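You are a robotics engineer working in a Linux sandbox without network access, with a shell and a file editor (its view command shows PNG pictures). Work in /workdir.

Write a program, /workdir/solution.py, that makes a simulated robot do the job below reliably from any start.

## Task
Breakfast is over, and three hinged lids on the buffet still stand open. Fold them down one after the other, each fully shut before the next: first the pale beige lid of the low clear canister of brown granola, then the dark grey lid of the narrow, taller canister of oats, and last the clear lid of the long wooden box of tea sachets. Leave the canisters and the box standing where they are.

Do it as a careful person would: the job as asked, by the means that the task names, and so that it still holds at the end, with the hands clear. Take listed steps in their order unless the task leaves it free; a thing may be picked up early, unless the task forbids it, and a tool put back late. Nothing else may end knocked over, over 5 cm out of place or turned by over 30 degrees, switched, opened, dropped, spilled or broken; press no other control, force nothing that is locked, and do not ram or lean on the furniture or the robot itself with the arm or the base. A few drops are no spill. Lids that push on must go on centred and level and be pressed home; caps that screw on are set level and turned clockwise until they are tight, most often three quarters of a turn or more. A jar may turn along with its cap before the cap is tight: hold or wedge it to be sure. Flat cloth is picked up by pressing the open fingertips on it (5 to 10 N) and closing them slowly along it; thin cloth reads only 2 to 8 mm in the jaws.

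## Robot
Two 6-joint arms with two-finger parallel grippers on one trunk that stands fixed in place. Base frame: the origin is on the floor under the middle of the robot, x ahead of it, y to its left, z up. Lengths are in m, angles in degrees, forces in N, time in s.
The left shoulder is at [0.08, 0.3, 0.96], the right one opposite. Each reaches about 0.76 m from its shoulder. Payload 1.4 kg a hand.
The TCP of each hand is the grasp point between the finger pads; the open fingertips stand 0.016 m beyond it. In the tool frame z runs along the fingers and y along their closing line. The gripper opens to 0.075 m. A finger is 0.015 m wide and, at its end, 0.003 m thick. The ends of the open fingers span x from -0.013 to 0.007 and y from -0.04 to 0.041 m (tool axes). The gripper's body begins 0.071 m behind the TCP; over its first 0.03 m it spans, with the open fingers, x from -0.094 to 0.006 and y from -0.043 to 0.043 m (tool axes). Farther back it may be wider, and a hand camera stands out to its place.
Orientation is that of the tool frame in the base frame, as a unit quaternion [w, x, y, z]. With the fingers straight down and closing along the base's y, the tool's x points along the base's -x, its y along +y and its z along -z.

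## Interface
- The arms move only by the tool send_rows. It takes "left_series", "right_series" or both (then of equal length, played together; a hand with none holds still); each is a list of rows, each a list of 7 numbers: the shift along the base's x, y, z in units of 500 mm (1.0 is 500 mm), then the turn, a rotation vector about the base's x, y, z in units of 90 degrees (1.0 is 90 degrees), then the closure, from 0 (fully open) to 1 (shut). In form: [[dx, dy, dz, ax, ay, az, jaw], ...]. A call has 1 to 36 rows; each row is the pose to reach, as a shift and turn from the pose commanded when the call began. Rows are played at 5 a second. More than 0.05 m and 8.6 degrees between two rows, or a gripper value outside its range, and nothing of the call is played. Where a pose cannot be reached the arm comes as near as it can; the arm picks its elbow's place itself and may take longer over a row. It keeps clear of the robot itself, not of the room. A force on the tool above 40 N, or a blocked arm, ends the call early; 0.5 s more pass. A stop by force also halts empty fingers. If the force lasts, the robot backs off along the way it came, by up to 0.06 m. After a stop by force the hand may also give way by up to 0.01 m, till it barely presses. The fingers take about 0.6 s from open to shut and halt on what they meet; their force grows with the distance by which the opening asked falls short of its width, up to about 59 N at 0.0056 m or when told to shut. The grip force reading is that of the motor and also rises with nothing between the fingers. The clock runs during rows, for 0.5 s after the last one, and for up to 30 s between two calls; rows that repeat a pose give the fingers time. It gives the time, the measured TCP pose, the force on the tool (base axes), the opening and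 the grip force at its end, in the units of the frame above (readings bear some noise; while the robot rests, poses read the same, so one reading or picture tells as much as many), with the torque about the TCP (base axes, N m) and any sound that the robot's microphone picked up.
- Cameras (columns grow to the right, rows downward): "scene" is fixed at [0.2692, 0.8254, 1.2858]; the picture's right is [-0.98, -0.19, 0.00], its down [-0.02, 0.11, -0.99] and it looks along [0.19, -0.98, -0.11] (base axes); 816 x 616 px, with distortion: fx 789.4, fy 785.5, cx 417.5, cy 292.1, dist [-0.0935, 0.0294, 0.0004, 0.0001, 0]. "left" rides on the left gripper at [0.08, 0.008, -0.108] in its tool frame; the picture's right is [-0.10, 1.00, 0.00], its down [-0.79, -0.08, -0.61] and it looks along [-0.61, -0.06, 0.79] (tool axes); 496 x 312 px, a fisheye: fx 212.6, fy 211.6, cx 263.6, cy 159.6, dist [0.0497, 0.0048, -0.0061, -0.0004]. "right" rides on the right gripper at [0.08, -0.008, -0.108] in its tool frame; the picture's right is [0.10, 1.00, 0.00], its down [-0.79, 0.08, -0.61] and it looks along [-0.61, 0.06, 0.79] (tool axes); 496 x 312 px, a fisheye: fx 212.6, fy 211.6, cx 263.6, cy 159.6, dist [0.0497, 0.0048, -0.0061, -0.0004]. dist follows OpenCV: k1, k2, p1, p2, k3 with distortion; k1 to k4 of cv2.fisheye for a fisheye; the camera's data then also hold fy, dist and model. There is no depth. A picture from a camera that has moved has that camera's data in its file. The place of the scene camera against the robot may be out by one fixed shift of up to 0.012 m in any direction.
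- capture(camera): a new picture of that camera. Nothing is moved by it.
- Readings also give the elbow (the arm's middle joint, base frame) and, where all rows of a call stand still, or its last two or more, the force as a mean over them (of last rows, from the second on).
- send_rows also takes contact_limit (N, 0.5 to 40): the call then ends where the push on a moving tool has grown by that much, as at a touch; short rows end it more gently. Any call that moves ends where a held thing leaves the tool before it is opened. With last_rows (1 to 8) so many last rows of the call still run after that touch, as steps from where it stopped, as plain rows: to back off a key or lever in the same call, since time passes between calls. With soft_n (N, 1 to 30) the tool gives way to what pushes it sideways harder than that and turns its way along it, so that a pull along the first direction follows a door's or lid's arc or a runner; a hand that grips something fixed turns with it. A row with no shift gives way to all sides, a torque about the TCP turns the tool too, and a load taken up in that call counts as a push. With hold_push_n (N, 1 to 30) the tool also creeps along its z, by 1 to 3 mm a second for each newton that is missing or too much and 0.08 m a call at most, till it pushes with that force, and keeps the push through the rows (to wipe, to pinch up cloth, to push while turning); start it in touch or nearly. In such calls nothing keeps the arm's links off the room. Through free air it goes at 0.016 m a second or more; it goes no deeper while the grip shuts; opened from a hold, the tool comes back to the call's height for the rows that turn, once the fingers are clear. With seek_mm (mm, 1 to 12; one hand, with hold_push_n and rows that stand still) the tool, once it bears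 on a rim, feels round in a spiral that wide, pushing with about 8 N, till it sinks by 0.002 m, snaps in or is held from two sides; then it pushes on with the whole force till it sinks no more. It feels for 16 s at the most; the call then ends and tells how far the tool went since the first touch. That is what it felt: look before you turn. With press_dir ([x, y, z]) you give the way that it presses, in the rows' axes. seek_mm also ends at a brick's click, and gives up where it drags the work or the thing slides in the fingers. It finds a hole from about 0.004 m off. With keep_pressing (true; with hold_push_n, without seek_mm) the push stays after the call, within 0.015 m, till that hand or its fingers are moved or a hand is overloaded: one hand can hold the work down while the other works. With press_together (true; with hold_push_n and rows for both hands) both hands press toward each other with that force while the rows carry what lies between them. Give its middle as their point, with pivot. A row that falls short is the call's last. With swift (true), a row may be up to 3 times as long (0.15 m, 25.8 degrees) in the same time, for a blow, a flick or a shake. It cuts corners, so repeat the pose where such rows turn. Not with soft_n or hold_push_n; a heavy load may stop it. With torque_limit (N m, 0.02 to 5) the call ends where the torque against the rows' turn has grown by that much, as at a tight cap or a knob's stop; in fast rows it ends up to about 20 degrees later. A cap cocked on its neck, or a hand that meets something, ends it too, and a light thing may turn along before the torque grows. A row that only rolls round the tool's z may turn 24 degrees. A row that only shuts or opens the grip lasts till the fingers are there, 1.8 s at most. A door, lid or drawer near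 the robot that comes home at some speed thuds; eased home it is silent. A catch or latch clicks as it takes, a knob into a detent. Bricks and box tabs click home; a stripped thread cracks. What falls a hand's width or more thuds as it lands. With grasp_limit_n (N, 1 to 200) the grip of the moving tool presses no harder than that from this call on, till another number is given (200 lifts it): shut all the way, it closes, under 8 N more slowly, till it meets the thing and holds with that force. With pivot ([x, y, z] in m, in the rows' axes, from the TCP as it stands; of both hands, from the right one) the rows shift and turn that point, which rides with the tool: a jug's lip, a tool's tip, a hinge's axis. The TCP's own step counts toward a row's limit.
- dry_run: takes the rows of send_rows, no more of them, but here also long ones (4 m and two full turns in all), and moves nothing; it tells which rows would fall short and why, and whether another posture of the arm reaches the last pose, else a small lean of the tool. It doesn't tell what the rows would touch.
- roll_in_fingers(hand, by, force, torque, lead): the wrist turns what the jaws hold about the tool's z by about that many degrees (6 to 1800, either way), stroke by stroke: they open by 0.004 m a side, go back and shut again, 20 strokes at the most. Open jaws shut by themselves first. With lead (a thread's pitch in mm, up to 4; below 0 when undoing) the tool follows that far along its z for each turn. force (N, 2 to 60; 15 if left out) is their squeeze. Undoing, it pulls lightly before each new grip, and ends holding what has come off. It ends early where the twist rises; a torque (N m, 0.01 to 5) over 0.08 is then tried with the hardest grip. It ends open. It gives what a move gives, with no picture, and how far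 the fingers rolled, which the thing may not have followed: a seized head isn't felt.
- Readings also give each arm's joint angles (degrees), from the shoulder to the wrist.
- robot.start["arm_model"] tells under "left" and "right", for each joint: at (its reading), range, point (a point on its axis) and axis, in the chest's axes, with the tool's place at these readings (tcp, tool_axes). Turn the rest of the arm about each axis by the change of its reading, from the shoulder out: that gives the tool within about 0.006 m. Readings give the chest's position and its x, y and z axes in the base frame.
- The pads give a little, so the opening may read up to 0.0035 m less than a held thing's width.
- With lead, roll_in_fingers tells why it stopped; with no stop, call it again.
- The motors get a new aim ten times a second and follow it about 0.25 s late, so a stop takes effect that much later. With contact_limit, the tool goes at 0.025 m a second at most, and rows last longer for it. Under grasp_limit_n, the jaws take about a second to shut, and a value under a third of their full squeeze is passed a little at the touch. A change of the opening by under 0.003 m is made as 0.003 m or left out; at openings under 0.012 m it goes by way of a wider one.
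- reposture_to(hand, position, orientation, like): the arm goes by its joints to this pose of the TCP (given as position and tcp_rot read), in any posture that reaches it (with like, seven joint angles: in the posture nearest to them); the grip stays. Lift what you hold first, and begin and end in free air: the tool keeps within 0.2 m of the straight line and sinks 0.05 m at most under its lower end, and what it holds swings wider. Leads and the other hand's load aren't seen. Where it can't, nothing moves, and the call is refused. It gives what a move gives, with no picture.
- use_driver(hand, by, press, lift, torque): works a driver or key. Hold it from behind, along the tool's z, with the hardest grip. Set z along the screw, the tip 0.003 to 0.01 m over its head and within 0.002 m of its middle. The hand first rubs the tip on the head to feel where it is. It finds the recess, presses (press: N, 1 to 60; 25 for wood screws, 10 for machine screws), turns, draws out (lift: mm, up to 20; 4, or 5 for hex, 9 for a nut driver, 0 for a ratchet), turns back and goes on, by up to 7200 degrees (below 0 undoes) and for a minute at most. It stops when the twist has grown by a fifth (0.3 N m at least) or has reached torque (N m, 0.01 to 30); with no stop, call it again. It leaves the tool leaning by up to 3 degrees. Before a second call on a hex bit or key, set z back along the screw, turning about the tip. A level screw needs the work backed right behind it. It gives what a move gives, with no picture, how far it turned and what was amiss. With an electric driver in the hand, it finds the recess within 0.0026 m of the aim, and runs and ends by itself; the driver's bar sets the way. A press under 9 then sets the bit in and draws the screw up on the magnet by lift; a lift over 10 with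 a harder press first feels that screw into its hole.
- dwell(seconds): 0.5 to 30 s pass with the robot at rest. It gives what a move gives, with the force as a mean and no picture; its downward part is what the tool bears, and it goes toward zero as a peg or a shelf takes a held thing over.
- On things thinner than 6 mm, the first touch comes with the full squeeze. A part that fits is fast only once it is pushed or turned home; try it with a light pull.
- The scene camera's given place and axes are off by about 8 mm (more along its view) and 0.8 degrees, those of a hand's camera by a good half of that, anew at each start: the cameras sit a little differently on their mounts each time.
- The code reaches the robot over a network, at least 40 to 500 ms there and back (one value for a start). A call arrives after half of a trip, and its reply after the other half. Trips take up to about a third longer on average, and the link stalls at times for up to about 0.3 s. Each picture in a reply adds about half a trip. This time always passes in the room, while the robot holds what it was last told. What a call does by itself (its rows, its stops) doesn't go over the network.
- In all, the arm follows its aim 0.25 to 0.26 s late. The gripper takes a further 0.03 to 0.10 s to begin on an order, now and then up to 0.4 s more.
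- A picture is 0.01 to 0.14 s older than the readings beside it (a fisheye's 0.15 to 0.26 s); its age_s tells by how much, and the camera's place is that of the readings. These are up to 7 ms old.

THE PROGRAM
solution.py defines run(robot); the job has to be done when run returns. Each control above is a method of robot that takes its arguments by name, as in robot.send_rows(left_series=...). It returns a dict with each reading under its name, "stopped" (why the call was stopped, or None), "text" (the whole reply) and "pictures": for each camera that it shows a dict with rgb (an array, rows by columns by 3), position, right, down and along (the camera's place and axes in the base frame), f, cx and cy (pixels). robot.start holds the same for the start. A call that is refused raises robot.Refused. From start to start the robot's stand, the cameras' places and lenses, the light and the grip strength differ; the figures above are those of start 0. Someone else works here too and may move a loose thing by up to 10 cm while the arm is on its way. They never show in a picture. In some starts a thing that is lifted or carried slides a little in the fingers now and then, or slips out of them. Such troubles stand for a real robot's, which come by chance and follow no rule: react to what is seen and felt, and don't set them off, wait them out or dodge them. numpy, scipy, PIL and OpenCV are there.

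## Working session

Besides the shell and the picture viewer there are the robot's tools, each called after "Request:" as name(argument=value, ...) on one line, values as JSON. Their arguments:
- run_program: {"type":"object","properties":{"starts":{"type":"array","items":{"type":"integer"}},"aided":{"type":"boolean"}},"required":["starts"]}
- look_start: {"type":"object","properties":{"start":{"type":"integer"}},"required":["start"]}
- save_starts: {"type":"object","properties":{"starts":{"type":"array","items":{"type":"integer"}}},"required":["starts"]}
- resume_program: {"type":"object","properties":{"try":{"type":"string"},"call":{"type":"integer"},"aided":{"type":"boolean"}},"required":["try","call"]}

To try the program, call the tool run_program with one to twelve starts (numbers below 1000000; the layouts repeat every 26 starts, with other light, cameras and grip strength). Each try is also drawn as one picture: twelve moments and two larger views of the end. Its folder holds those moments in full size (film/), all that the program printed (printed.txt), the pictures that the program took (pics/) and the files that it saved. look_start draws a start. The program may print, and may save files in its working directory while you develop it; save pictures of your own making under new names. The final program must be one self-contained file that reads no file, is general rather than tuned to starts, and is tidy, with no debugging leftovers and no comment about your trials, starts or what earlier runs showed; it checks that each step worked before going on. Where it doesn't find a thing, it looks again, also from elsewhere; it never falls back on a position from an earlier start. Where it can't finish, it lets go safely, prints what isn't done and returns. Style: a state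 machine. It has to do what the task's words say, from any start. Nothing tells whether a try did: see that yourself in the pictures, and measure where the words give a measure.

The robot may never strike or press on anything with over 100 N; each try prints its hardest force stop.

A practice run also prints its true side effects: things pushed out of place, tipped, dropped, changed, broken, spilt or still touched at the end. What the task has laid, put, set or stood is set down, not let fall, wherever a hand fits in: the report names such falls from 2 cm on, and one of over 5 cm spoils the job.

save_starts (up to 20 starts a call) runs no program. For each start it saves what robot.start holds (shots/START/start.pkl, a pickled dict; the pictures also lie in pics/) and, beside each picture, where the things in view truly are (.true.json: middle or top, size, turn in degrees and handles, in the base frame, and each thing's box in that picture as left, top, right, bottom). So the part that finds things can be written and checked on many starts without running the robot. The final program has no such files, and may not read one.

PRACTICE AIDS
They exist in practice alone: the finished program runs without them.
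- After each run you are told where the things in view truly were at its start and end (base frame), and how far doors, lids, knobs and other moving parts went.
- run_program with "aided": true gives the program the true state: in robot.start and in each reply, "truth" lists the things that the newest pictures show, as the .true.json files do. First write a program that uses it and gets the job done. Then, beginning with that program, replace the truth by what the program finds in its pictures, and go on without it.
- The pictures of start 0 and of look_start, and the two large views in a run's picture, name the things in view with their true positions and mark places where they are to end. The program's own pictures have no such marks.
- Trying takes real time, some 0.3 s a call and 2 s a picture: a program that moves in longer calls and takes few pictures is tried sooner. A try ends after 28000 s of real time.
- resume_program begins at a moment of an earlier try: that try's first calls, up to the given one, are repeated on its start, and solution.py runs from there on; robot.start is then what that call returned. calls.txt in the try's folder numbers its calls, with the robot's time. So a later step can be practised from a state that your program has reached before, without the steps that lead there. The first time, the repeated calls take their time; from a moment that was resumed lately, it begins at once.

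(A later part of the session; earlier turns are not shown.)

```bash
cd /workdir && ls && wc -l p*.py dbg.py && cat p0.py p1.py p2.py
```

```text
__pycache__
base.py
c1.py
c2.py
c3.py
data.py
dbg.py
dev.py
e1.py
e2.py
e3.py
e4.py
e5.py
f1.txt
f2.txt
fit1.py
fit2.py
fit3.py
fit4.py
gs.py
hv.py
kin.py
loc.py
loc2.py
m1.py
m2.py
m3.py
mont.py
p0.py
p1.py
p2.py
p3.py
p4.py
p4x.py
par.pkl
par_g.pkl
par_o.pkl
par_t.pkl
pics
poses.pkl
probe.py
quiet.py
r1.py
runs
shots
sm.py
solution.py
start0
t1.py
t2.py
t3.py
t4.py
t5.py
t6.py
t7.py
tab.py
vis0.py
vis1.py
   37 p0.py
  115 p1.py
  214 p2.py
  152 p3.py
  291 p4.py
  293 p4x.py
   13 probe.py
   51 dbg.py
 1166 total
"""Folds down the three open lids on the buffet: granola, oats, then the tea box.

Each thing is found by matching a model of its edges and colours to the pictures of a
hand camera. The shut fingers hook over the lid, fold it along its arc, and press it
home until its catch clicks. Lengths are in metres, forces in newtons.
"""
from dataclasses import dataclass
from enum import Enum, auto

import cv2
import numpy as np
from scipy.spatial.transform import Rotation

UP = np.array([0.0, 0.0, 1.0])


# ---------------------------------------------------------------- geometry

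def unit(v):
    return v / np.linalg.norm(v, axis=-1, keepdims=True)


def turn(vector):
    """Rotation matrix of a rotation vector in radians."""
    return cv2.Rodrigues(np.asarray(vector, float))[0]


def turn_vector(matrix):
    return Rotation.from_matrix(matrix).as_rotvec()


def tool_axes(yaw, tilt):
    """Tool axes with the fingers tilted forward from straight down (degrees)."""
    down = np.diag([-1.0, 1.0, -1.0])
    return turn([0, 0, np.radians(yaw)]) @ turn([0, -np.radians(tilt), 0]) @ down


# ---------------------------------------------------------------- pictures

# Mean and spread of log(R/G), log(B/G) and log brightness, all against white.
COLOURS = {
    "beige": ((0.14, -0.11, -0.20), (0.10, 0.06, 0.55)),
    "grey": ((0.09, -0.03, -1.15), (0.13, 0.12, 0.60)),
    "button": ((0.17, -0.11, -0.55), (0.07, 0.06, 0.60)),
    "green": ((-0.27, -0.23, -0.95), (0.18, 0.12, 0.50)),
    "magenta": ((0.50, 0.07, -0.80), (0.22, 0.14, 0.50)),
    "brown": ((0.27, -0.35, -0.95), (0.12, 0.14, 0.50)),
    "yellow": ((0.12, -1.05, -0.80), (0.10, 0.35, 0.50)),
    "blue": ((0.08, 0.06, -1.30), (0.14, 0.16, 0.50)),
}


def blur(image, sigma):
    return cv2.GaussianBlur(image, (0, 0), sigma) if sigma else image


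class View:
    """A picture of a hand camera, set level by the upright edges that it shows."""

    def __init__(self, picture, tcp, tool, white=None):
        self.rgb = picture["rgb"].astype(np.float32)
        self.eye = np.array(picture["position"], float)
        self.axes = np.array([picture[k] for k in ("right", "down", "along")], float)
        self.focal = float(picture["f"]), float(picture["fy"])
        self.centre = float(picture["cx"]), float(picture["cy"])
        self.dist = [float(k) for k in picture["dist"]]
        rays = self.pixel_rays()
        self.clear = self.clear_mask(rays, tcp, tool)
        self.edges = self.edge_field()
        self.lean = self.find_lean(rays)
        self.axes = self.axes @ self.lean.T
        log = np.log(blur(self.rgb, 1.0) + 8)
        self.white = self.find_white(log) if white is None else white
        log -= self.white
        self.tint = np.dstack([log[..., 0] - log[..., 1], log[..., 2] - log[..., 1], log.mean(2)])
        self.layers = {}

    def bend(self, angle):
        k1, k2, k3, k4 = self.dist
        a2 = angle * angle
        return angle * (1 + a2 * (k1 + a2 * (k2 + a2 * (k3 + a2 * k4))))

    def pixel_rays(self):
        rows, cols = self.rgb.shape[:2]
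        flat = (np.dstack(np.meshgrid(np.arange(cols), np.arange(rows))) - self.centre) / self.focal
        radius = np.maximum(np.linalg.norm(flat, axis=2), 1e-9)
        table = np.linspace(0, 1.6, 800)
        angle = np.interp(radius, self.bend(table), table)
        return np.dstack([flat * (np.sin(angle) / radius)[..., None], np.cos(angle)])

    def project(self, points):
        c = (points - self.eye.astype(np.float32)) @ self.axes.T.astype(np.float32)
        side = np.sqrt(c[..., 0] ** 2 + c[..., 1] ** 2) + 1e-9
        scale = self.bend(np.minimum(np.arctan2(side, c[..., 2]), 1.6)) / side
        return (c[..., 0] * scale * self.focal[0] + self.centre[0],
                c[..., 1] * scale * self.focal[1] + self.centre[1])

    def clear_mask(self, rays, tcp, tool):
        """Pixels that show neither the shut gripper nor the rim of the lens."""
        way = rays @ self.axes @ tool
        eye = (self.eye - tcp) @ tool
        hit = eye + way * ((0.007 - eye[0]) / np.minimum(way[..., :1], -1e-6))
        back = 0.030 - hit[..., 2]
        half = np.where(back < 0.084, np.minimum(0.005 + 0.48 * back, 0.032), 0.05)
        own = (back > 0) & (np.abs(hit[..., 1]) < half)
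        return (~own & (rays[..., 2] > np.cos(np.radians(62)))).astype(np.float32)

    def edge_field(self):
        """Edge strength and direction; the angle is doubled so that the sign drops out."""
        image = blur(np.sqrt(self.rgb + 4), 0.8)
        gx = cv2.Scharr(image, -1, 1, 0) / 32
        gy = cv2.Scharr(image, -1, 0, 1) / 32
        xx, yy, xy = (gx * gx).sum(2), (gy * gy).sum(2), (gx * gy).sum(2)
        size = np.sqrt(xx + yy)
        norm = (size + 1e-6) * (blur(size, 2.5) + size + 0.25) / 2
        return np.dstack([xx - yy, 2 * xy]) * (self.clear / norm)[..., None]

    def find_lean(self, rays):
        """The rotation by which the hand truly leans against its readings."""
        field = blur(self.edges, 1.5)
        weight = np.linalg.norm(field, axis=2)
        pick = weight > 0.4
        if pick.sum() < 500:
            return np.eye(3)
        half = 0.5 * np.arctan2(field[..., 1], field[..., 0])[pick][:, None]
        along = (np.gradient(rays, axis=0)[pick] * np.cos(half)
                 - np.gradient(rays, axis=1)[pick] * np.sin(half))
        planes = unit(np.cross(rays[pick], along))
        up = read = self.axes @ UP
        for spread in (0.15, 0.1, 0.07, 0.05, 0.04, 0.03, 0.03, 0.03, 0.03):
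            w = weight[pick] * np.exp(-0.5 * (planes @ up / spread) ** 2)
            up = np.linalg.eigh((planes * w[:, None]).T @ planes)[1][:, 0]
            up = up * np.sign(up @ read)
        return turn(np.cross(up @ self.axes, UP)) if up @ read > 0.97 else np.eye(3)

    def find_white(self, log):
        pixels = log[(self.clear > 0) & (self.rgb.max(2) < 250)]
        palest = pixels.min(1)
        return np.median(pixels[palest > np.percentile(palest, 85)], axis=0)

    def sample(self, name, sigma, u, v):
        """Values of a blurred layer: 'edges', 'clear' or the likeness to a colour."""
        if (name, sigma) not in self.layers:
            if name in COLOURS:
                mean, spread = np.float32(COLOURS[name])
                layer = np.exp(-0.5 * (((self.tint - mean) / spread) ** 2).sum(2)) * self.clear
            else:
                layer = getattr(self, name)
            self.layers[name, sigma] = blur(layer.astype(np.float32), sigma)
        return cv2.remap(self.layers[name, sigma], u, v, cv2.INTER_LINEAR)


# ---------------------------------------------------------------- models of the things
# A thing's pose is (x, y, z of the hinge's middle, yaw, lid angle), angles in degrees.
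# In the hinge's frame y runs along the hinge and the shut lid reaches out along -x.

def rounded(near, far, half, corner, z):
    """Closed path of a rectangle with round corners."""
    centres = [(-near - corner, half - corner), (corner - far, half - corner),
               (corner - far, corner - half), (-near - corner, corner - half)]
    loop = [(x + corner * np.cos(a), y + corner * np.sin(a), z)
            for k, (x, y) in enumerate(centres)
            for a in np.linspace(k, k + 1, 4) * np.pi / 2]
    return loop + loop[:1]


def tab(edge, z):
    """Path round the tab that stands out from the middle of a lid's front edge."""
    return [(-edge - out, y, z) for out, y in ((0.003, 0.0155), (0.016, 0.0155), (0.016, -0.0155), (0.003, -0.0155))]


def place(poses, local, on_lid):
    """Vectors of the hinge's frame, turned into the base's axes for every pose."""
    yaw, angle = np.radians(poses[:, 3:].T, dtype=np.float32)[..., None]
    x, y, z = local.astype(np.float32).T
    c = np.where(on_lid, np.cos(angle), np.float32(1))
    s = np.where(on_lid, np.sin(angle), np.float32(0))
    x, z = c * x + s * z, c * z - s * x
    c, s = np.cos(yaw), np.sin(yaw)
    return np.stack([c * x - s * y, s * x + c * y, z], -1)


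class Model:
    """What a thing looks like: short pieces of edges, and patches of known colour."""

    def __init__(self, colour=None, stacked=False):
        self.colour = colour      # of the parts inside the outline, if they have just one
        self.stacked = stacked    # the lid lies on the rim, and the two share one outline
        self.pieces = np.zeros((0, 8))
        self.patches = []

    def edge(self, path, on_lid, radius=0.0, step=0.008):
        """Adds a path; with a radius, the outline of a tube along it, on one side."""
        for a, b in zip(np.array(path[:-1]), np.array(path[1:])):
            n = max(1, round(np.linalg.norm(b - a) / step))
            rows = [[*(a + (b - a) * (k + 0.5) / n), *unit(b - a), on_lid, radius] for k in range(n)]
            self.pieces = np.vstack([self.pieces, rows])

    def bar(self, path, on_lid, radius, step=0.012):
        self.edge(path, on_lid, radius, step)
        self.edge(path, on_lid, -radius, step)

    def patch(self, colour, points, on_lid, weight):
        self.patches.append((colour, np.array(points), on_lid, weight))

    def outline(self, view, poses):
        """Pixels of the edge pieces, their directions there, and which of them bound the thing."""
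        on_lid, radius = self.pieces[:, 6] > 0, self.pieces[:, 7:].astype(np.float32)
        middle = place(poses, self.pieces[:, :3], on_lid) + poses[:, None, :3].astype(np.float32)
        along = place(poses, self.pieces[:, 3:6], on_lid)
        outward = unit(np.cross(along, middle - view.eye.astype(np.float32))) * radius
        middle += outward
        bounds = (outward[..., 2] > 0) == on_lid if self.stacked else True
        u, v = view.project(middle)
        u2, v2 = view.project(middle + 0.002 * along)
        size = np.sqrt((u2 - u) ** 2 + (v2 - v) ** 2) + 1e-6
        return u, v, (u2 - u) / size, (v2 - v) / size, bounds

    def outline_match(self, view, poses, sigma):
        """For every pose and piece: how well it fits the picture, and whether it is in view."""
        u, v, du, dv, bounds = self.outline(view, poses)
        field = view.sample("edges", sigma, u, v)
        match = field[..., 0] * (dv * dv - du * du) - field[..., 1] * 2 * du * dv
        if self.colour:
            out = np.sign(self.pieces[:, 7]).astype(np.float32) * (1.2 + sigma)
            inside = view.sample(self.colour, sigma, u - out * dv, v + out * du)
            outside = view.sample(self.colour, sigma, u + out * dv, v - out * du)
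            match = 0.5 * match + (inside - outside) * bounds * (2 if self.stacked else 1)
        return match, view.sample("clear", sigma, u, v)

    def colour_score(self, view, poses, sigma):
        score = 0
        for colour, points, on_lid, weight in self.patches:
            spots = place(poses, points, on_lid) + poses[:, None, :3].astype(np.float32)
            score = score + weight * view.sample(colour, sigma, *view.project(spots)).mean(1)
        return score

    def score(self, view, poses, sigma):
        match, seen = self.outline_match(view, poses, sigma)
        outline = (match * seen + 0.25 * (1 - seen)).mean(1)
        return outline + 0.4 * self.colour_score(view, poses, sigma + 0.5)

    def close_score(self, view, poses, sigma):
        """Score for a picture so close that it shows only a part of the thing."""
        match, seen = self.outline_match(view, poses, sigma)
        return (match * seen).sum(1) / (seen.sum(1) + 5)


def canister(length, width, colour, is_open):
    """A clear canister with a rim and a thick lid, which has a tab and a flap on top."""
    model, side = Model(colour, stacked=not is_open), 1 if is_open else -1
    near, far, half = 0.003, 0.003 + length, width / 2
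    middle, z = (near + far) / 2, 0.0 if is_open else 0.009
    model.edge(rounded(near + 0.0013, far - 0.0013, half - 0.0013, 0.018, 0.0045), True, side * 0.0045)
    model.edge(tab(far, 0.0055), True, side * 0.002, 0.005)
    rim = rounded(near, far, half, 0.018, -0.0035 if is_open else -0.006)
    face = rounded(near + 0.008, far - 0.008, half - 0.008, 0.02, z)
    face += [(-middle + x * length, y * width, z) for x in (-0.2, 0.2) for y in (-0.25, 0, 0.25)]
    model.patch(colour, face, True, 1.0)
    if is_open:
        model.bar(rim, False, 0.0035)
        model.patch(colour, rounded(near - 0.01, far + 0.012, half + 0.012, 0.04, z), True, -0.6)
        model.patch(colour, rim, False, 0.3)
        model.patch(colour, rounded(near + 0.025, far - 0.025, half - 0.025, 0.01, 0), False, -0.3)
    else:
        flap = rounded(middle - 0.37 * length, middle + 0.37 * length, 0.355 * width, 0.021, 0.013)
        model.edge(flap, True, 0, 0.012)
        model.edge(rounded(middle - 0.006, middle + 0.006, 0.014, 0.004, 0.013), True)
        model.edge(rim[3:13], False, -0.0035)
        model.patch(colour, rounded(near - 0.02, far + 0.03, half + 0.02, 0.05, 0.015), True, -0.6)
        model.patch("button", [(-middle, y, 0.013) for y in (-0.008, 0, 0.008)], True, 0.25)
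    return model


def tea_box(is_open):
    """A wooden frame with five bays of sachets; the lid is a thin frame with a tab."""
    model, half, far = Model(), 0.169, 0.089
    frame = [(-0.003, half), (-far, half), (-far, -half), (-0.003, -half), (-0.003, half)]
    model.bar([(x, y, 0.0015) for x, y in frame], True, 0.002, 0.016)
    model.edge(tab(far, 0.0015), True, 0.002 if is_open else -0.002, 0.005)
    for z in (-0.005, -0.071):
        model.bar([(-far, half, z), (-far, -half, z)], False, 0.0027, 0.02)
    for y in np.linspace(-half, half, 6) * 0.99:
        model.bar([(-0.012, y, -0.006), (-far, y, -0.006), (-far, y, -0.071)], False, 0.0013, 0.02)
    bays = np.linspace(half, -half, 11)[1::2]
    for colour, y in zip(("green", "magenta", "brown", "yellow", "blue"), bays):
        label = [(0.005 - far, y + dy, z) for dy in (-0.018, 0, 0.018) for z in (-0.02, -0.035, -0.055)]
        model.patch(colour, label, False, 0.4 if colour in ("green", "magenta") else 0.15)
    return model


@dataclass(frozen=True)
class Lid:
    name: str
    hands: tuple       # in the order in which they look for it
    height: float      # of the hinge above the buffet
    length: float      # from the hinge to the front edge
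    width: float
    top: float         # of its upper face above the hinge
    standing: Model
    folded: Model


def canister_lid(name, hands, height, length, width, colour):
    models = [canister(length, width, colour, is_open) for is_open in (True, False)]
    return Lid(name, hands, height, length + 0.005, width, 0.011, *models)


def lids_in_order():
    return [
        canister_lid("granola canister", ("left", "right"), 0.076, 0.140, 0.105, "beige"),
        canister_lid("oats canister", ("right", "left"), 0.202, 0.120, 0.085, "grey"),
        Lid("tea box", ("left", "right"), 0.079, 0.091, 0.345, 0.004, tea_box(True), tea_box(False)),
    ]


# ---------------------------------------------------------------- matching

def refine(score, centre, span, rng, count=1200):
    """Best pose in a box, by a swarm that works from blurred layers to sharp ones."""
    poses = centre + span * rng.uniform(-1, 1, (count, len(centre)))
    poses[0] = centre
    for sigma, keep, rounds in ((3, 150, 6), (1.6, 80, 12), (0.7, 40, 30)):
        values = score(poses, sigma)
        best = np.argsort(-values)[:keep]
        poses, values = poses[best], values[best]
        for _ in range(rounds):
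            a, b = rng.integers(len(poses), size=(2, len(poses)))
            mix, pull = rng.uniform(0, 0.7, (2, len(poses), 1))
            trial = poses + mix * (poses[a] - poses[b]) + pull * (poses[values.argmax()] - poses)
            trial += rng.normal(size=poses.shape) * span * 0.015 * sigma
            trial = np.clip(trial, centre - span, centre + span)
            result = score(trial, sigma)
            better = result > values
            poses[better], values[better] = trial[better], result[better]
    return float(values.max()), poses[values.argmax()]


def best_of(results):
    return max(results, key=lambda result: result[0])


def search(view, model, centre, span, rng):
    """Score and pose of the best match in a wide box; colours pick the places to try."""
    poses = centre + span * rng.uniform(-1, 1, (60000, 5))
    values = np.concatenate([model.colour_score(view, part, 3) for part in np.split(poses, 12)])
    poses = poses[np.argsort(-values)[:3000]]
    poses = poses[np.argsort(-model.score(view, poses, 3))]
    reach = np.array([0.05, 0.04, 0.03, 15, span[4]])
    results = []
    while len(poses) and len(results) < 10:
        start = np.r_[poses[0, :4], centre[4]]
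        results.append(refine(lambda p, sigma: model.score(view, p, sigma), start, reach, rng))
        poses = poses[np.linalg.norm(poses[:, :3] - start[:3], axis=1) > 0.035]
    return best_of(results)


def track(view, score, centre, span, rng):
    """Score and pose of the best match close to where the thing was last seen."""
    def held(poses, sigma):
        shift = np.linalg.norm(poses[:, :3] - centre[:3], axis=1)
        return score(view, poses, sigma) - 0.05 * np.minimum(shift / 0.03, 1.5) ** 2

    return best_of(refine(held, centre, span, rng) for _ in range(6))
```

```bash
cd /workdir && cat p3.py p4.py
```

```text
# ---------------------------------------------------------------- the arms

TIP = np.array([0.007, 0.0, 0.016])          # lower edge of the fingertips, in tool axes
CAMERA = np.array([0.08, 0.0, -0.108])       # in tool axes
STIFFNESS = np.array([80.0, 80.0, 80.0, 10.0, 10.0, 10.0])    # of the joints, N m / rad


class Setback(Exception):
    """A move was stopped or cannot be made."""


class Chain:
    """Kinematics of one arm; joint angles are in radians."""

    def __init__(self, start, side):
        model, chest = start["arm_model"][side], np.array(start["chest position"])
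        axes = np.array(model["axis"])
        self.real = np.linalg.norm(axes, axis=1) > 0.5
        self.axes = unit(axes[self.real])
        self.points = np.array(model["point"])[self.real] + chest
        self.home = np.radians(model["at"])[self.real]
        self.low, self.high = np.radians(np.array(model["range"]) + [2, -2])[self.real].T
        self.low[2] = np.radians(24)    # keeps the elbow from stretching straight
        self.tcp = np.array(model["tcp"]) + chest
        self.tool = Rotation.from_matrix(np.array(model["tool_axes"]).T).as_matrix()

    def forward(self, joints):
        """TCP, tool axes, and a point on and the direction of every joint's axis."""
        rotation, shift, points, axes = np.eye(3), np.zeros(3), [], []
        for point, axis, change in zip(self.points, self.axes, joints - self.home):
            points.append(rotation @ point + shift)
            axes.append(rotation @ axis)
            rotation = rotation @ turn(axis * change)
            shift = points[-1] - rotation @ point
        return rotation @ self.tcp + shift, rotation @ self.tool, np.array(points), np.array(axes)

    def inverse(self, tcp, tool):
        """Joint angles for a pose, or None where it is out of reach."""
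        joints = self.home
        for _ in range(30):
            at, axes_at, points, axes = self.forward(joints)
            error = np.r_[tcp - at, 0.2 * cv2.Rodrigues(tool @ axes_at.T)[0].ravel()]
            if np.linalg.norm(error) < 3e-4:
                return joints
            jacobian = np.vstack([np.cross(axes, at - points).T, 0.2 * axes.T])
            step = np.linalg.solve(jacobian.T @ jacobian + 1e-5 * np.eye(6), jacobian.T @ error)
            joints = np.clip(joints + step * min(1, 0.5 / np.abs(step).max()), self.low, self.high)
        return None

    def pressing(self, joints, force):
        """Joint angles to ask for so that the resting fingertips push with this force."""
        tcp, tool, points, axes = self.forward(joints)
        return joints + np.cross(axes, tcp + tool @ TIP - points) @ force / STIFFNESS

    def allows(self, joints):
        return bool(np.all((joints >= self.low) & (joints <= self.high)))


class Arm:
    """One arm with shut fingers. A pose of the hand is a pair (TCP, tool axes)."""

    def __init__(self, robot, side):
        self.robot, self.side = robot, side
        self.outward = 1 if side == "left" else -1
        self.chain = Chain(robot.start, side)
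        self.reading = robot.start
        self.aim = self.pose()
        self.slack = np.zeros(3)    # from the fingertips as read to the fingertips as seen
        self.white = None
        self.clicked = False

    def pose(self):
        w, x, y, z = self.reading[self.side + "_tcp_rot"]
        return np.array(self.reading[self.side + "_position"]), Rotation.from_quat([x, y, z, w]).as_matrix()

    def joints(self):
        return np.radians(self.reading[self.side + "_joint angles"])[self.chain.real]

    def tip(self):
        tcp, tool = self.pose()
        return tcp + tool @ TIP + self.slack

    def heading(self, point):
        """Direction from the shoulder to a point, in degrees."""
        x, y = (point - self.chain.points[0])[:2]
        return np.degrees(np.arctan2(y, x))

    def tip_pose(self, tip, tool):
        return tip - self.slack - tool @ TIP, tool

    def reaches(self, pose):
        return self.chain.inverse(*pose) is not None

    def first_in_reach(self, poses):
        for pose in poses:
            if self.reaches(pose):
                return pose
        raise Setback("it is out of reach")

    def station(self, x, y, z, yaw, tilt):
        """A pose given for the left hand, mirrored for the right one."""
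        tcp = np.array([x, y * self.outward, z])
        return self.first_in_reach((tcp, tool_axes(yaw * self.outward, t)) for t in np.arange(tilt, 90, 2))

    def listen(self, reply):
        self.clicked |= any("heard" in line and "click" in line for line in reply["text"].splitlines())

    def move(self, poses, step=0.03):
        """Goes through the poses in straight lines and comes to rest at the last."""
        path = [self.aim]
        for tcp, tool in poses:
            tcp0, tool0 = path[-1]
            twist = turn_vector(tool @ tool0.T)
            count = int(max(np.linalg.norm(tcp - tcp0) / step, np.linalg.norm(twist) / np.radians(6))) + 1
            shares = np.arange(1, count + 1) / count
            path += [(tcp0 + (tcp - tcp0) * share, turn(twist * share) @ tool0) for share in shares]
        path = path[1:] + [path[-1]] * 2
        for first in range(0, len(path), 36):
            self.send(path[first:first + 36])

    def send(self, path):
        tcp0, tool0 = self.aim
        rows = [np.r_[(tcp - tcp0) / 0.5, turn_vector(tool @ tool0.T) / (np.pi / 2), 1].tolist()
                for tcp, tool in path]
        try:
            self.reading = self.robot.send_rows(**{self.side + "_series": rows})
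        except self.robot.Refused as refusal:
            raise Setback(f"a move was refused ({refusal})") from refusal
        self.listen(self.reading)
        self.aim = path[-1]
        if self.reading["stopped"] or "out of reach" in self.reading["text"]:
            self.aim = self.pose()
            raise Setback(f"a move ended early ({self.reading['stopped'] or 'out of reach'})")

    def travel(self, poses):
        """A move through free air; makes up for an aim that was lost at a stop."""
        self.move(poses)
        tcp, tool = self.pose()
        if np.linalg.norm(tcp - self.aim[0]) > 0.025 or np.linalg.norm(turn_vector(tool @ self.aim[1].T)) > 0.1:
            self.aim = tcp, tool
            self.move(poses[-1:])

    def look(self):
        reply = self.robot.capture(camera=self.side)
        self.listen(reply)
        tcp, tool = self.pose()
        view = View(reply["pictures"][self.side], tcp, tool, self.white)
        self.white = view.white
        self.slack = (view.lean - np.eye(3)) @ (tcp + tool @ TIP - view.eye)
        return view


# ---------------------------------------------------------------- where the hand goes

def lid_axes(pose, angle):
    """Directions from the hinge to the front edge, along the hinge, and out of the upper face."""
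    axes = turn([0, 0, np.radians(pose[3])]) @ turn([0, np.radians(angle), 0])
    return -axes[:, 0], axes[:, 1], axes[:, 2]


def lid_point(lid, pose, angle, out, aside):
    """A point on the lid's upper face with the lid at this angle."""
    front, hinge, normal = lid_axes(pose, angle)
    return pose[:3] + out * front + aside * hinge + lid.top * normal


def viewpoint(arm, lid, pose, aside):
    """A pose from which the camera has the whole thing in view, just past the fingers."""
    target = lid_point(lid, pose, 0, 0.045, aside / 2) + UP * (0.45 * lid.length - 0.025)
    yaw = arm.heading(target)

    def looking(dip):
        tool = tool_axes(yaw, 90 - dip - 17)
        return target - 0.34 * tool_axes(yaw, 90 - dip)[:, 2] - tool @ CAMERA, tool

    return arm.first_in_reach(looking(dip) for dip in range(34, -20, -2))


def hook_pose(arm, lid, pose, aside, angle, lift=0.0):
    """The fingers lie over the edge of a steep lid, and their tips on the face of a flat one."""
    steep = np.interp(angle, [12, 45], [0, 1])
    edge = lid_point(lid, pose, angle, lid.length + 0.005 * steep, aside) + UP * lift
    front, _, normal = lid_axes(pose, angle)
    overlap = 0.024 + 0.008 * steep

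    def tilted(tilt):
        tool = tool_axes(arm.heading(edge), tilt)
        over = np.clip(0.5 + tool[:, 2] @ normal / 0.3, 0, 1)
        return arm.tip_pose(edge + overlap * (over * tool[:, 2] - (1 - over) * front), tool)

    return arm.first_in_reach(tilted(tilt) for tilt in range(12, 110, 2))


def press_spot(lid, pose, aside, inset=0.022):
    return lid_point(lid, pose, 0, lid.length - inset, aside)


def hover_pose(arm, spot, tool):
    return arm.tip_pose(spot + UP * 0.035 - tool[:, 2] * 0.045, tool)


def press_tool(arm, spot):
    """The steepest tool axes that let the hand both hover over the spot and press it hard."""
    for tilt in range(16, 80, 2):
        tool = tool_axes(arm.heading(spot), tilt)
        joints = arm.chain.inverse(*arm.tip_pose(spot, tool))
        if (joints is not None and arm.chain.allows(arm.chain.pressing(joints, -UP * HARDEST_PRESS))
                and arm.reaches(arm.tip_pose(spot + UP * 0.02, tool)) and arm.reaches(hover_pose(arm, spot, tool))):
            return tool
    raise Setback("it cannot be pressed from here")


def place_along_hinge(arm, lid, pose, neighbours):
    """How far from the middle of a wide lid to work, so that the camera passes its neighbours."""
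    def room(aside):
        spot = press_spot(lid, pose, aside)
        camera = spot + tool_axes(arm.heading(spot), 55) @ (CAMERA - TIP)
        gaps = [0.07]
        for other, at in neighbours:
            front, hinge, _ = lid_axes(at, 0)
            offset = camera - lid_point(other, at, 0, other.length / 2, 0)
            gaps.append(max(abs(offset @ front) - other.length / 2 - 0.02,
                            abs(offset @ hinge) - other.width / 2, offset[2]))
        return min(gaps) - 0.1 * abs(aside)

    return max(np.linspace(-1, 1, 9) * max(lid.width / 2 - 0.06, 0), key=room)


# ---------------------------------------------------------------- the job

BUFFET_TOP = 0.90       # the search covers 0.06 m more and less
HARDEST_PRESS = 30
FOLDED = 22             # degrees; a lid below this needs only the press
SIGHTED = 0.55          # least score from afar
SURE = 0.70             # least score from a viewpoint
STILL_THERE = 0.42      # least score of a part seen from close by
LYING = 0.58            # least score of a folded lid
MOST_SETBACKS = 6       # for each lid
STATIONS = ((0.28, 0.23, 1.22, -18), (0.28, 0.30, 1.25, -34),
            (0.30, 0.14, 1.25, -6), (0.28, 0.28, 1.22, 10))


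class State(Enum):
    RAISE = auto()
    FIND = auto()
    INSPECT = auto()
    APPROACH = auto()
    FOLD = auto()
    CHECK = auto()
    PRESS = auto()
    WITHDRAW = auto()
    RECOVER = auto()
    GIVE_UP = auto()
    DONE = auto()


class Job:
    """The state machine. Each state is the method of its name and returns the next state."""

    def __init__(self, robot):
        self.arms = {side: Arm(robot, side) for side in ("left", "right")}
        self.rng = np.random.default_rng(0)
        self.todo = lids_in_order()
        self.shut = []
        self.trouble = None
        self.begin_lid()

    @property
    def lid(self):
        return self.todo[0]

    def begin_lid(self):
        self.arm = None
        self.pose = None
        self.aside = 0.0
        self.way_back = []
        self.looks = self.setbacks = self.full_presses = 0
        for arm in self.arms.values():
            arm.clicked = False

    def run(self):
        state = State.RAISE
        while state is not State.DONE:
            try:
                state = getattr(self, "do_" + state.name.lower())()
            except Setback as setback:
                state = self.setback(str(setback), State.RECOVER)

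    def setback(self, trouble, state):
        self.trouble = trouble
        self.setbacks += 1
        return state if self.setbacks <= MOST_SETBACKS else State.GIVE_UP

    def rest(self):
        """Takes the working hand back to its place above the buffet's edge."""
        if self.arm:
            self.arm.travel(self.way_back + [self.arm.station(*STATIONS[0], 52)])
        self.way_back = []

    def lift_off(self):
        """Draws the fingers up and back from whatever they touch."""
        tcp, tool = self.arm.pose()
        lifted = [(tcp + UP * up - tool[:, 2] * back, tool) for up, back in ((0.05, 0.03), (0.02, 0.04), (0, 0.04))]
        self.arm.travel([next(filter(self.arm.reaches, lifted), (tcp, tool))])

    def do_raise(self):
        for arm in self.arms.values():
            way = [arm.station(0.28, 0.30, 1.00, 0, 5), arm.station(0.27, 0.26, 1.10, -12, 27)]
            arm.travel([pose for pose in way if pose[0][2] > arm.pose()[0][2]] + [arm.station(*STATIONS[0], 52)])
        return State.FIND

    def do_find(self):
        """Searches the whole buffet, from another station or with the other hand each time."""
        lid = self.lid
        if self.looks >= 3 * len(STATIONS):
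            self.trouble = "it was not found"
            return State.GIVE_UP
        lap, index = divmod(self.looks, len(STATIONS))
        self.looks += 1
        arm = self.arms[lid.hands[lap % 2]]
        if arm is not self.arm or self.way_back:
            self.rest()
            self.arm = arm
        hinge = BUFFET_TOP + lid.height
        elevation = np.degrees(np.arctan2(hinge + lid.length + 0.015 - STATIONS[index][2], 0.42))
        arm.travel([arm.station(*STATIONS[index], 63 + elevation)])
        centre, span = np.array([0.65, 0, hinge, 0, 80]), np.array([0.25, 0.45, 0.06, 20, 45])
        score, self.pose = search(arm.look(), lid.standing, centre, span, self.rng)
        return State.INSPECT if score > SIGHTED else State.FIND

    def do_inspect(self):
        """Measures the thing's place and its lid's angle from a good viewpoint."""
        arm, lid = self.arm, self.lid
        self.aside = place_along_hinge(arm, lid, self.pose, self.shut)
        self.way_back = [viewpoint(arm, lid, self.pose, self.aside)]
        arm.travel(self.way_back)
        view = arm.look()
        for model, angle, spread, enough in ((lid.standing, 72, 50, SURE), (lid.folded, 10, 12, LYING)):
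            span = np.array([0.12, 0.12, 0.03, 12, spread])
            score, pose = search(view, model, np.r_[self.pose[:4], angle], span, self.rng)
            if score > enough and pose[4] > angle - spread + 1:
                break
        else:
            return State.FIND
        moved = np.linalg.norm(pose[:3] - self.pose[:3])
        self.pose = pose
        if moved > 0.06:
            return self.setback("it was not where it had been seen", State.INSPECT)
        return State.APPROACH if pose[4] > FOLDED else State.CHECK

    def do_approach(self):
        """Stops just short of the lid and makes sure that it still stands there."""
        arm = self.arm
        tcp, tool = hook_pose(arm, self.lid, self.pose, self.aside, self.pose[4] + 8, 0.04)
        tcp = tcp - 0.09 * unit(tool[:, 2] * [1, 1, 0])
        arm.travel([arm.first_in_reach((tcp, tool @ turn([0, -np.radians(more), 0])) for more in range(0, 40, 2))])
        view, measure = arm.look(), self.lid.standing.close_score
        score, pose = best_of(track(view, measure, self.pose, np.array([reach, reach, 0.02, 5, 0]), self.rng)
                              for reach in (0.025, 0.11))
        if score < STILL_THERE or np.linalg.norm(pose[:3] - self.pose[:3]) > 0.035:
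            return self.setback("it was not where it had been seen", State.INSPECT)
        self.pose = pose
        return State.FOLD

    def do_fold(self):
        arm, angle = self.arm, self.pose[4]
        above = hook_pose(arm, self.lid, self.pose, self.aside, angle + 8, 0.04)
        arc = [hook_pose(arm, self.lid, self.pose, self.aside, a) for a in np.linspace(angle + 13, -1, 16)]
        arm.move([above])
        arm.move(arc, step=0.01)
        return State.CHECK

    def do_check(self):
        """Hovers over the lid and looks whether it is still open, folded or shut."""
        arm = self.arm
        spot = press_spot(self.lid, self.pose, self.aside)
        arm.travel([hover_pose(arm, spot, press_tool(arm, spot))])
        span = np.array([0.035, 0.035, 0.025, 8, 12])
        score, pose = track(arm.look(), self.lid.folded.score, np.r_[self.pose[:4], 9], span, self.rng)
        if score < LYING or pose[4] > 20:
            return self.setback("its lid did not fold down", State.INSPECT)
        self.pose = pose
        flush = self.full_presses >= 2 and pose[4] < 1.2
        return State.WITHDRAW if (arm.clicked and pose[4] < 6) or flush else State.PRESS

    def do_press(self):
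        """Sets the fingertips on the lid and presses harder and harder until the catch clicks."""
        arm = self.arm
        arm.clicked = False
        spot, tool = press_spot(self.lid, self.pose, self.aside), arm.aim[1]
        target, clear = spot, UP * (0.016 + self.lid.length * np.sin(np.radians(self.pose[4])))
        for _ in range(3):
            arm.move([arm.tip_pose(target + clear, tool), arm.tip_pose(target - UP * 0.004, tool)], step=0.008)
            miss = (spot - arm.tip()) * [1, 1, 0]
            if np.linalg.norm(miss) < 0.004:
                break
            target, clear = target + miss, UP * 0.02
        touch, joints = arm.aim, arm.joints()
        offset = arm.pose()[0] - arm.chain.forward(joints)[0]
        slipped = False
        for force in range(4, HARDEST_PRESS + 1, 2):
            asked = arm.chain.pressing(joints, -UP * force)
            if arm.clicked or slipped or not arm.chain.allows(asked):
                break
            tcp, axes = arm.chain.forward(asked)[:2]
            arm.move([(tcp + offset, axes)], step=0.01)
            drift = arm.tip() - spot
            slipped = np.linalg.norm(drift[:2]) > 0.022 or drift[2] < -0.018 - 0.0005 * force
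        arm.move([touch], step=0.02)
        if arm.clicked:
            return State.CHECK
        self.full_presses += not slipped
        return self.setback("the fingers slipped on its lid" if slipped else "its catch did not click", State.CHECK)

    def do_withdraw(self):
        self.rest()
        print(f"The lid of the {self.lid.name} is shut.")
        self.shut.append((self.todo.pop(0), self.pose))
        self.begin_lid()
        return State.FIND if self.todo else State.DONE

    def do_recover(self):
        if self.arm is None:
            return State.RAISE
        self.lift_off()
        if self.way_back:
            return State.INSPECT
        self.rest()
        return State.FIND

    def do_give_up(self):
        for step in (self.lift_off, self.rest) if self.arm else ():
            try:
                step()
            except Setback as setback:
                print(f"While drawing the hand back, {setback}.")
        print(f"Stopped at the {self.lid.name}: {self.trouble}.")
        print("Not shut: " + ", ".join(f"the lid of the {lid.name}" for lid in self.todo) + ".")
        return State.DONE


def run(robot):
    Job(robot).run()
```

```bash
cd /workdir && cat dbg.py probe.py; diff p4.py p4x.py; ls runs; grep PROBE runs/011_*/out.txt
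```

```text
# ======== development instrumentation
import pickle, builtins
_f = open('out.txt', 'w'); _LOG = []; _TR = {}; _ST = ['']; _SUM = []
def _p(*a): builtins.print(*a, file=_f, flush=True)
def print(*a): _p(*a); (builtins.print(*a) if 'is shut' not in a[0] else None)
np.set_printoptions(precision=3, suppress=True, linewidth=200)
def _lids(r):
    o = []
    for t in r.get('truth') or []:
        _TR[t['name']] = t
        if 'now' in t: o.append(f"{t['name'][:4]}={t['now']}")
    return ' '.join(o)
_send = Arm.send
def _s(self, path):
    try: _send(self, path)
    finally:
        r = self.reading
        _p('   ', self.side[0], 't', r['time_s'], 'cmd', path[-1][0], 'tilt %.0f' % np.degrees(np.arccos(-path[-1][1][2, 2])), 'err', np.round((self.pose()[0] - path[-1][0]) * 1e3), 'tip', self.tip(), 'F', r.get(self.side + '_mean force'), r['stopped'], [l for l in r['text'].split('\n') if 'heard' in l or 'reach' in l], _lids(r))
Arm.send = _s
_look = Arm.look
class _R:
    def __init__(s, r): s.r = r
    def __getattr__(s, k): return getattr(s.r, k)
    def capture(s, **k):
        s.last = s.r.capture(**k); return s.last
def _l(self):
    v = _look(self); r = self.robot.last; _lids(r)
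    _LOG.append(dict(tag=_ST[0], side=self.side, pic=r['pictures'][self.side], m={k: x for k, x in self.reading.items() if k != 'pictures'}, TR=dict(_TR), white=self.white, fits=[]))
    _p('    lean', np.degrees(turn_vector(v.lean)).round(1), 'slack', (self.slack * 1e3).round())
    return v
Arm.look = _l
def _wrapfit(fn):
    def w(view, m, centre, span, rng):
        sc, p = fn(view, m, centre, span, rng); _LOG[-1]['fits'].append((sc, p, centre))
        _p('    ', fn.__name__, '%.2f' % sc, p, 'shift', np.round((p - centre)[:3] * 1e3)); _SUM.append('%.0f' % (sc * 100)); return sc, p
    return w
search = _wrapfit(search); track = _wrapfit(track)
def _wrap(name):
    fn = getattr(Job, name)
    def w(self):
        _ST[0] = (self.lid.name[0] if self.todo else '') + name[3:]; _p(_ST[0]); _SUM.append(name[3:5].upper())
        try: return fn(self)
        except Setback as e: _p('SETBACK', e); _SUM.append('!' + str(e)); raise
    setattr(Job, name, w)
for _n in [n for n in dir(Job) if n.startswith('do_')]: _wrap(_n)
def run(robot):
    try: Job(_R(robot)).run()
    finally:
        pickle.dump(_LOG, open('log.pkl', 'wb')); _p('SUM', ' '.join(_SUM)); builtins.print(' '.join(_SUM).replace('FI', '\nFI'))
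_FULL = True
def _probe(job, force):
    if force % 6: return
    arm = job.arm; keep = arm.slack.copy(); tag = _ST[0]; _ST[0] = tag + str(force)
    v = arm.look(); tip = arm.tip(); _ST[0] = tag
    c = np.r_[job.pose[:4], 1.2]
    m = job.lid.folded
    sc, p = best_of(refine(lambda P, s: m.close_score(v, P, s) - .05 * (np.linalg.norm(P[:, :3] - c[:3], axis=1) / .03) ** 2, c, np.array([.025, .025, .025, 6, 1.5]), job.rng) for _ in range(4))
    f, h, n = lid_axes(p, 0); d = tip - p[:3]; arm.slack = keep
    tool = arm.pose()[1]
    _p('PROBE', tag, force, 'score %.2f' % sc, 'inset %.0f aside %.0f height %.0f' % ((job.lid.length - d @ f) * 1e3, (d @ h - job.aside) * 1e3, (d @ n - job.lid.top) * 1e3),
       '| read inset %.0f z %.0f' % ((job.lid.length - (arm.tip() - job.pose[:3]) @ f) * 1e3, (arm.tip()[2] - job.pose[2] - job.lid.top) * 1e3),
       '| tilt read %.0f true %.0f' % (np.degrees(np.arccos(-tool[2, 2])), np.degrees(np.arccos(-(v.lean @ tool)[2, 2]))), 'cam z %.0f' % ((v.eye[2] - p[2]) * 1e3), 'F', arm.reading.get(arm.side + '_mean force'), 'dq', np.degrees(arm.joints()).round(0), arm.clicked)
248a249
>         _probe(self, 0)
251c252
<             if arm.clicked or slipped or not arm.chain.allows(asked):
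---
>             if (arm.clicked and not _FULL) or slipped or not arm.chain.allows(asked):
255a257
>             _probe(self, force)
002_start1
004_start2
005_start16
006_start10
007_start10
008_start0
008_start10
008_start2
009_start1
009_start13
009_start19
009_start21
009_start3
009_start7
009_start8
009_start9
010_start1
010_start21
010_start3
011_start1
011_start21
runs/011_start1/out.txt:PROBE gpress 0 score 0.59 inset 20 aside 2 height -0 | read inset 23 z 1 | tilt read 27 true 27 cam z 87 F [5.5, -3.02, 5.62] dq [29. 27. 67. 60. 90.  0.] False
runs/011_start1/out.txt:PROBE gpress 6 score 0.57 inset 20 aside 2 height -1 | read inset 23 z -1 | tilt read 26 true 27 cam z 88 F [0.71, -0.07, 4.64] dq [29. 27. 66. 60. 90.  0.] False
runs/011_start1/out.txt:PROBE gpress 12 score 0.51 inset 22 aside 0 height -4 | read inset 22 z -5 | tilt read 25 true 26 cam z 86 F [2.31, -0.91, 11.26] dq [29. 27. 67. 60. 90.  0.] True
runs/011_start1/out.txt:PROBE gpress 18 score 0.51 inset 22 aside 1 height -4 | read inset 20 z -6 | tilt read 25 true 26 cam z 86 F [0.28, 0.05, 14.72] dq [29. 28. 67. 61. 90.  0.] True
runs/011_start1/out.txt:PROBE gpress 24 score 0.50 inset 22 aside 0 height -4 | read inset 19 z -9 | tilt read 24 true 26 cam z 86 F [-1.78, 0.8, 19.03] dq [29. 28. 67. 61. 90.  0.] True
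runs/011_start1/out.txt:PROBE gpress 30 score 0.50 inset 22 aside 0 height -5 | read inset 18 z -14 | tilt read 24 true 26 cam z 86 F [0.15, -0.37, 24.08] dq [29. 28. 67. 61. 90.  0.] True
runs/011_start1/out.txt:PROBE opress 0 score 0.64 inset 25 aside -2 height 5 | read inset 22 z 5 | tilt read 56 true 54 cam z 29 F [5.81, 2.37, 5.69] dq [26. 22. 57. 45. 90. -0.] False
runs/011_start1/out.txt:PROBE opress 6 score 0.65 inset 20 aside -3 height 5 | read inset 22 z 2 | tilt read 55 true 54 cam z 30 F [0.86, 0.57, 6.37] dq [26. 22. 57. 45. 90.  0.] False
runs/011_start1/out.txt:PROBE opress 12 score 0.58 inset 19 aside -6 height 2 | read inset 18 z -5 | tilt read 54 true 53 cam z 31 F [-0.93, -0.63, 9.84] dq [26. 22. 57. 47. 90. -0.] True
runs/011_start1/out.txt:PROBE opress 18 score 0.59 inset 19 aside -6 height 2 | read inset 17 z -10 | tilt read 53 true 53 cam z 31 F [-1.23, -0.69, 15.43] dq [26. 23. 57. 47. 90. -0.] True
runs/011_start1/out.txt:PROBE opress 24 score 0.56 inset 15 aside -9 height 2 | read inset 14 z -17 | tilt read 51 true 52 cam z 32 F [0.65, 0.71, 22.47] dq [26. 23. 58. 48. 90. -0.] True
runs/011_start21/out.txt:PROBE gpress 0 score 0.54 inset 29 aside 1 height 2 | read inset 23 z 6 | tilt read 23 true 17 cam z 109 F [3.5, -1.16, 7.21] dq [27. 15. 79. 63. 90.  1.] False
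runs/011_start21/out.txt:PROBE gpress 6 score 0.52 inset 29 aside 1 height 2 | read inset 22 z 6 | tilt read 23 true 17 cam z 109 F [0.47, 0.44, 5.24] dq [27. 15. 79. 63. 90.  1.] False
runs/011_start21/out.txt:PROBE gpress 12 score 0.59 inset 22 aside 2 height 3 | read inset 21 z 1 | tilt read 22 true 17 cam z 111 F [-0.4, 0.41, 9.28] dq [27. 16. 80. 63. 90.  1.] False
runs/011_start21/out.txt:PROBE gpress 18 score 0.59 inset 21 aside 2 height 2 | read inset 20 z -2 | tilt read 21 true 16 cam z 112 F [0.02, -0.07, 13.11] dq [27. 16. 80. 63. 90.  1.] True
runs/011_start21/out.txt:PROBE gpress 24 score 0.59 inset 22 aside 2 height 2 | read inset 19 z -4 | tilt read 21 true 16 cam z 111 F [0.21, -0.14, 18.7] dq [27. 16. 80. 63. 90.  1.] True
runs/011_start21/out.txt:PROBE gpress 30 score 0.58 inset 21 aside 2 height 2 | read inset 18 z -7 | tilt read 20 true 15 cam z 112 F [2.88, -1.4, 25.42] dq [27. 17. 80. 63. 90.  1.] True
runs/011_start21/out.txt:PROBE opress 0 score 0.64 inset 13 aside -2 height 3 | read inset 21 z 1 | tilt read 49 true 52 cam z 34 F [5.43, 3.98, 5.85] dq [34. 23. 55. 53. 90. -0.] False
runs/011_start21/out.txt:PROBE opress 6 score 0.63 inset 14 aside -2 height 2 | read inset 21 z -2 | tilt read 49 true 52 cam z 33 F [1.73, 1.34, 7.28] dq [34. 23. 55. 53. 90. -0.] False
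runs/011_start21/out.txt:PROBE opress 12 score 0.59 inset 10 aside -3 height -2 | read inset 19 z -8 | tilt read 48 true 51 cam z 31 F [0.35, 0.17, 10.11] dq [34. 23. 56. 54. 90. -0.] True
runs/011_start21/out.txt:PROBE opress 18 score 0.58 inset 11 aside -3 height -2 | read inset 18 z -10 | tilt read 47 true 51 cam z 31 F [-1.22, -0.4, 14.45] dq [34. 23. 55. 54. 89. -0.] True
runs/011_start21/out.txt:PROBE opress 24 score 0.56 inset 19 aside -1 height -4 | read inset 18 z -18 | tilt read 46 true 51 cam z 29 F [0.56, 1.03, 20.24] dq [34. 24. 56. 54. 89. -0.] True
```

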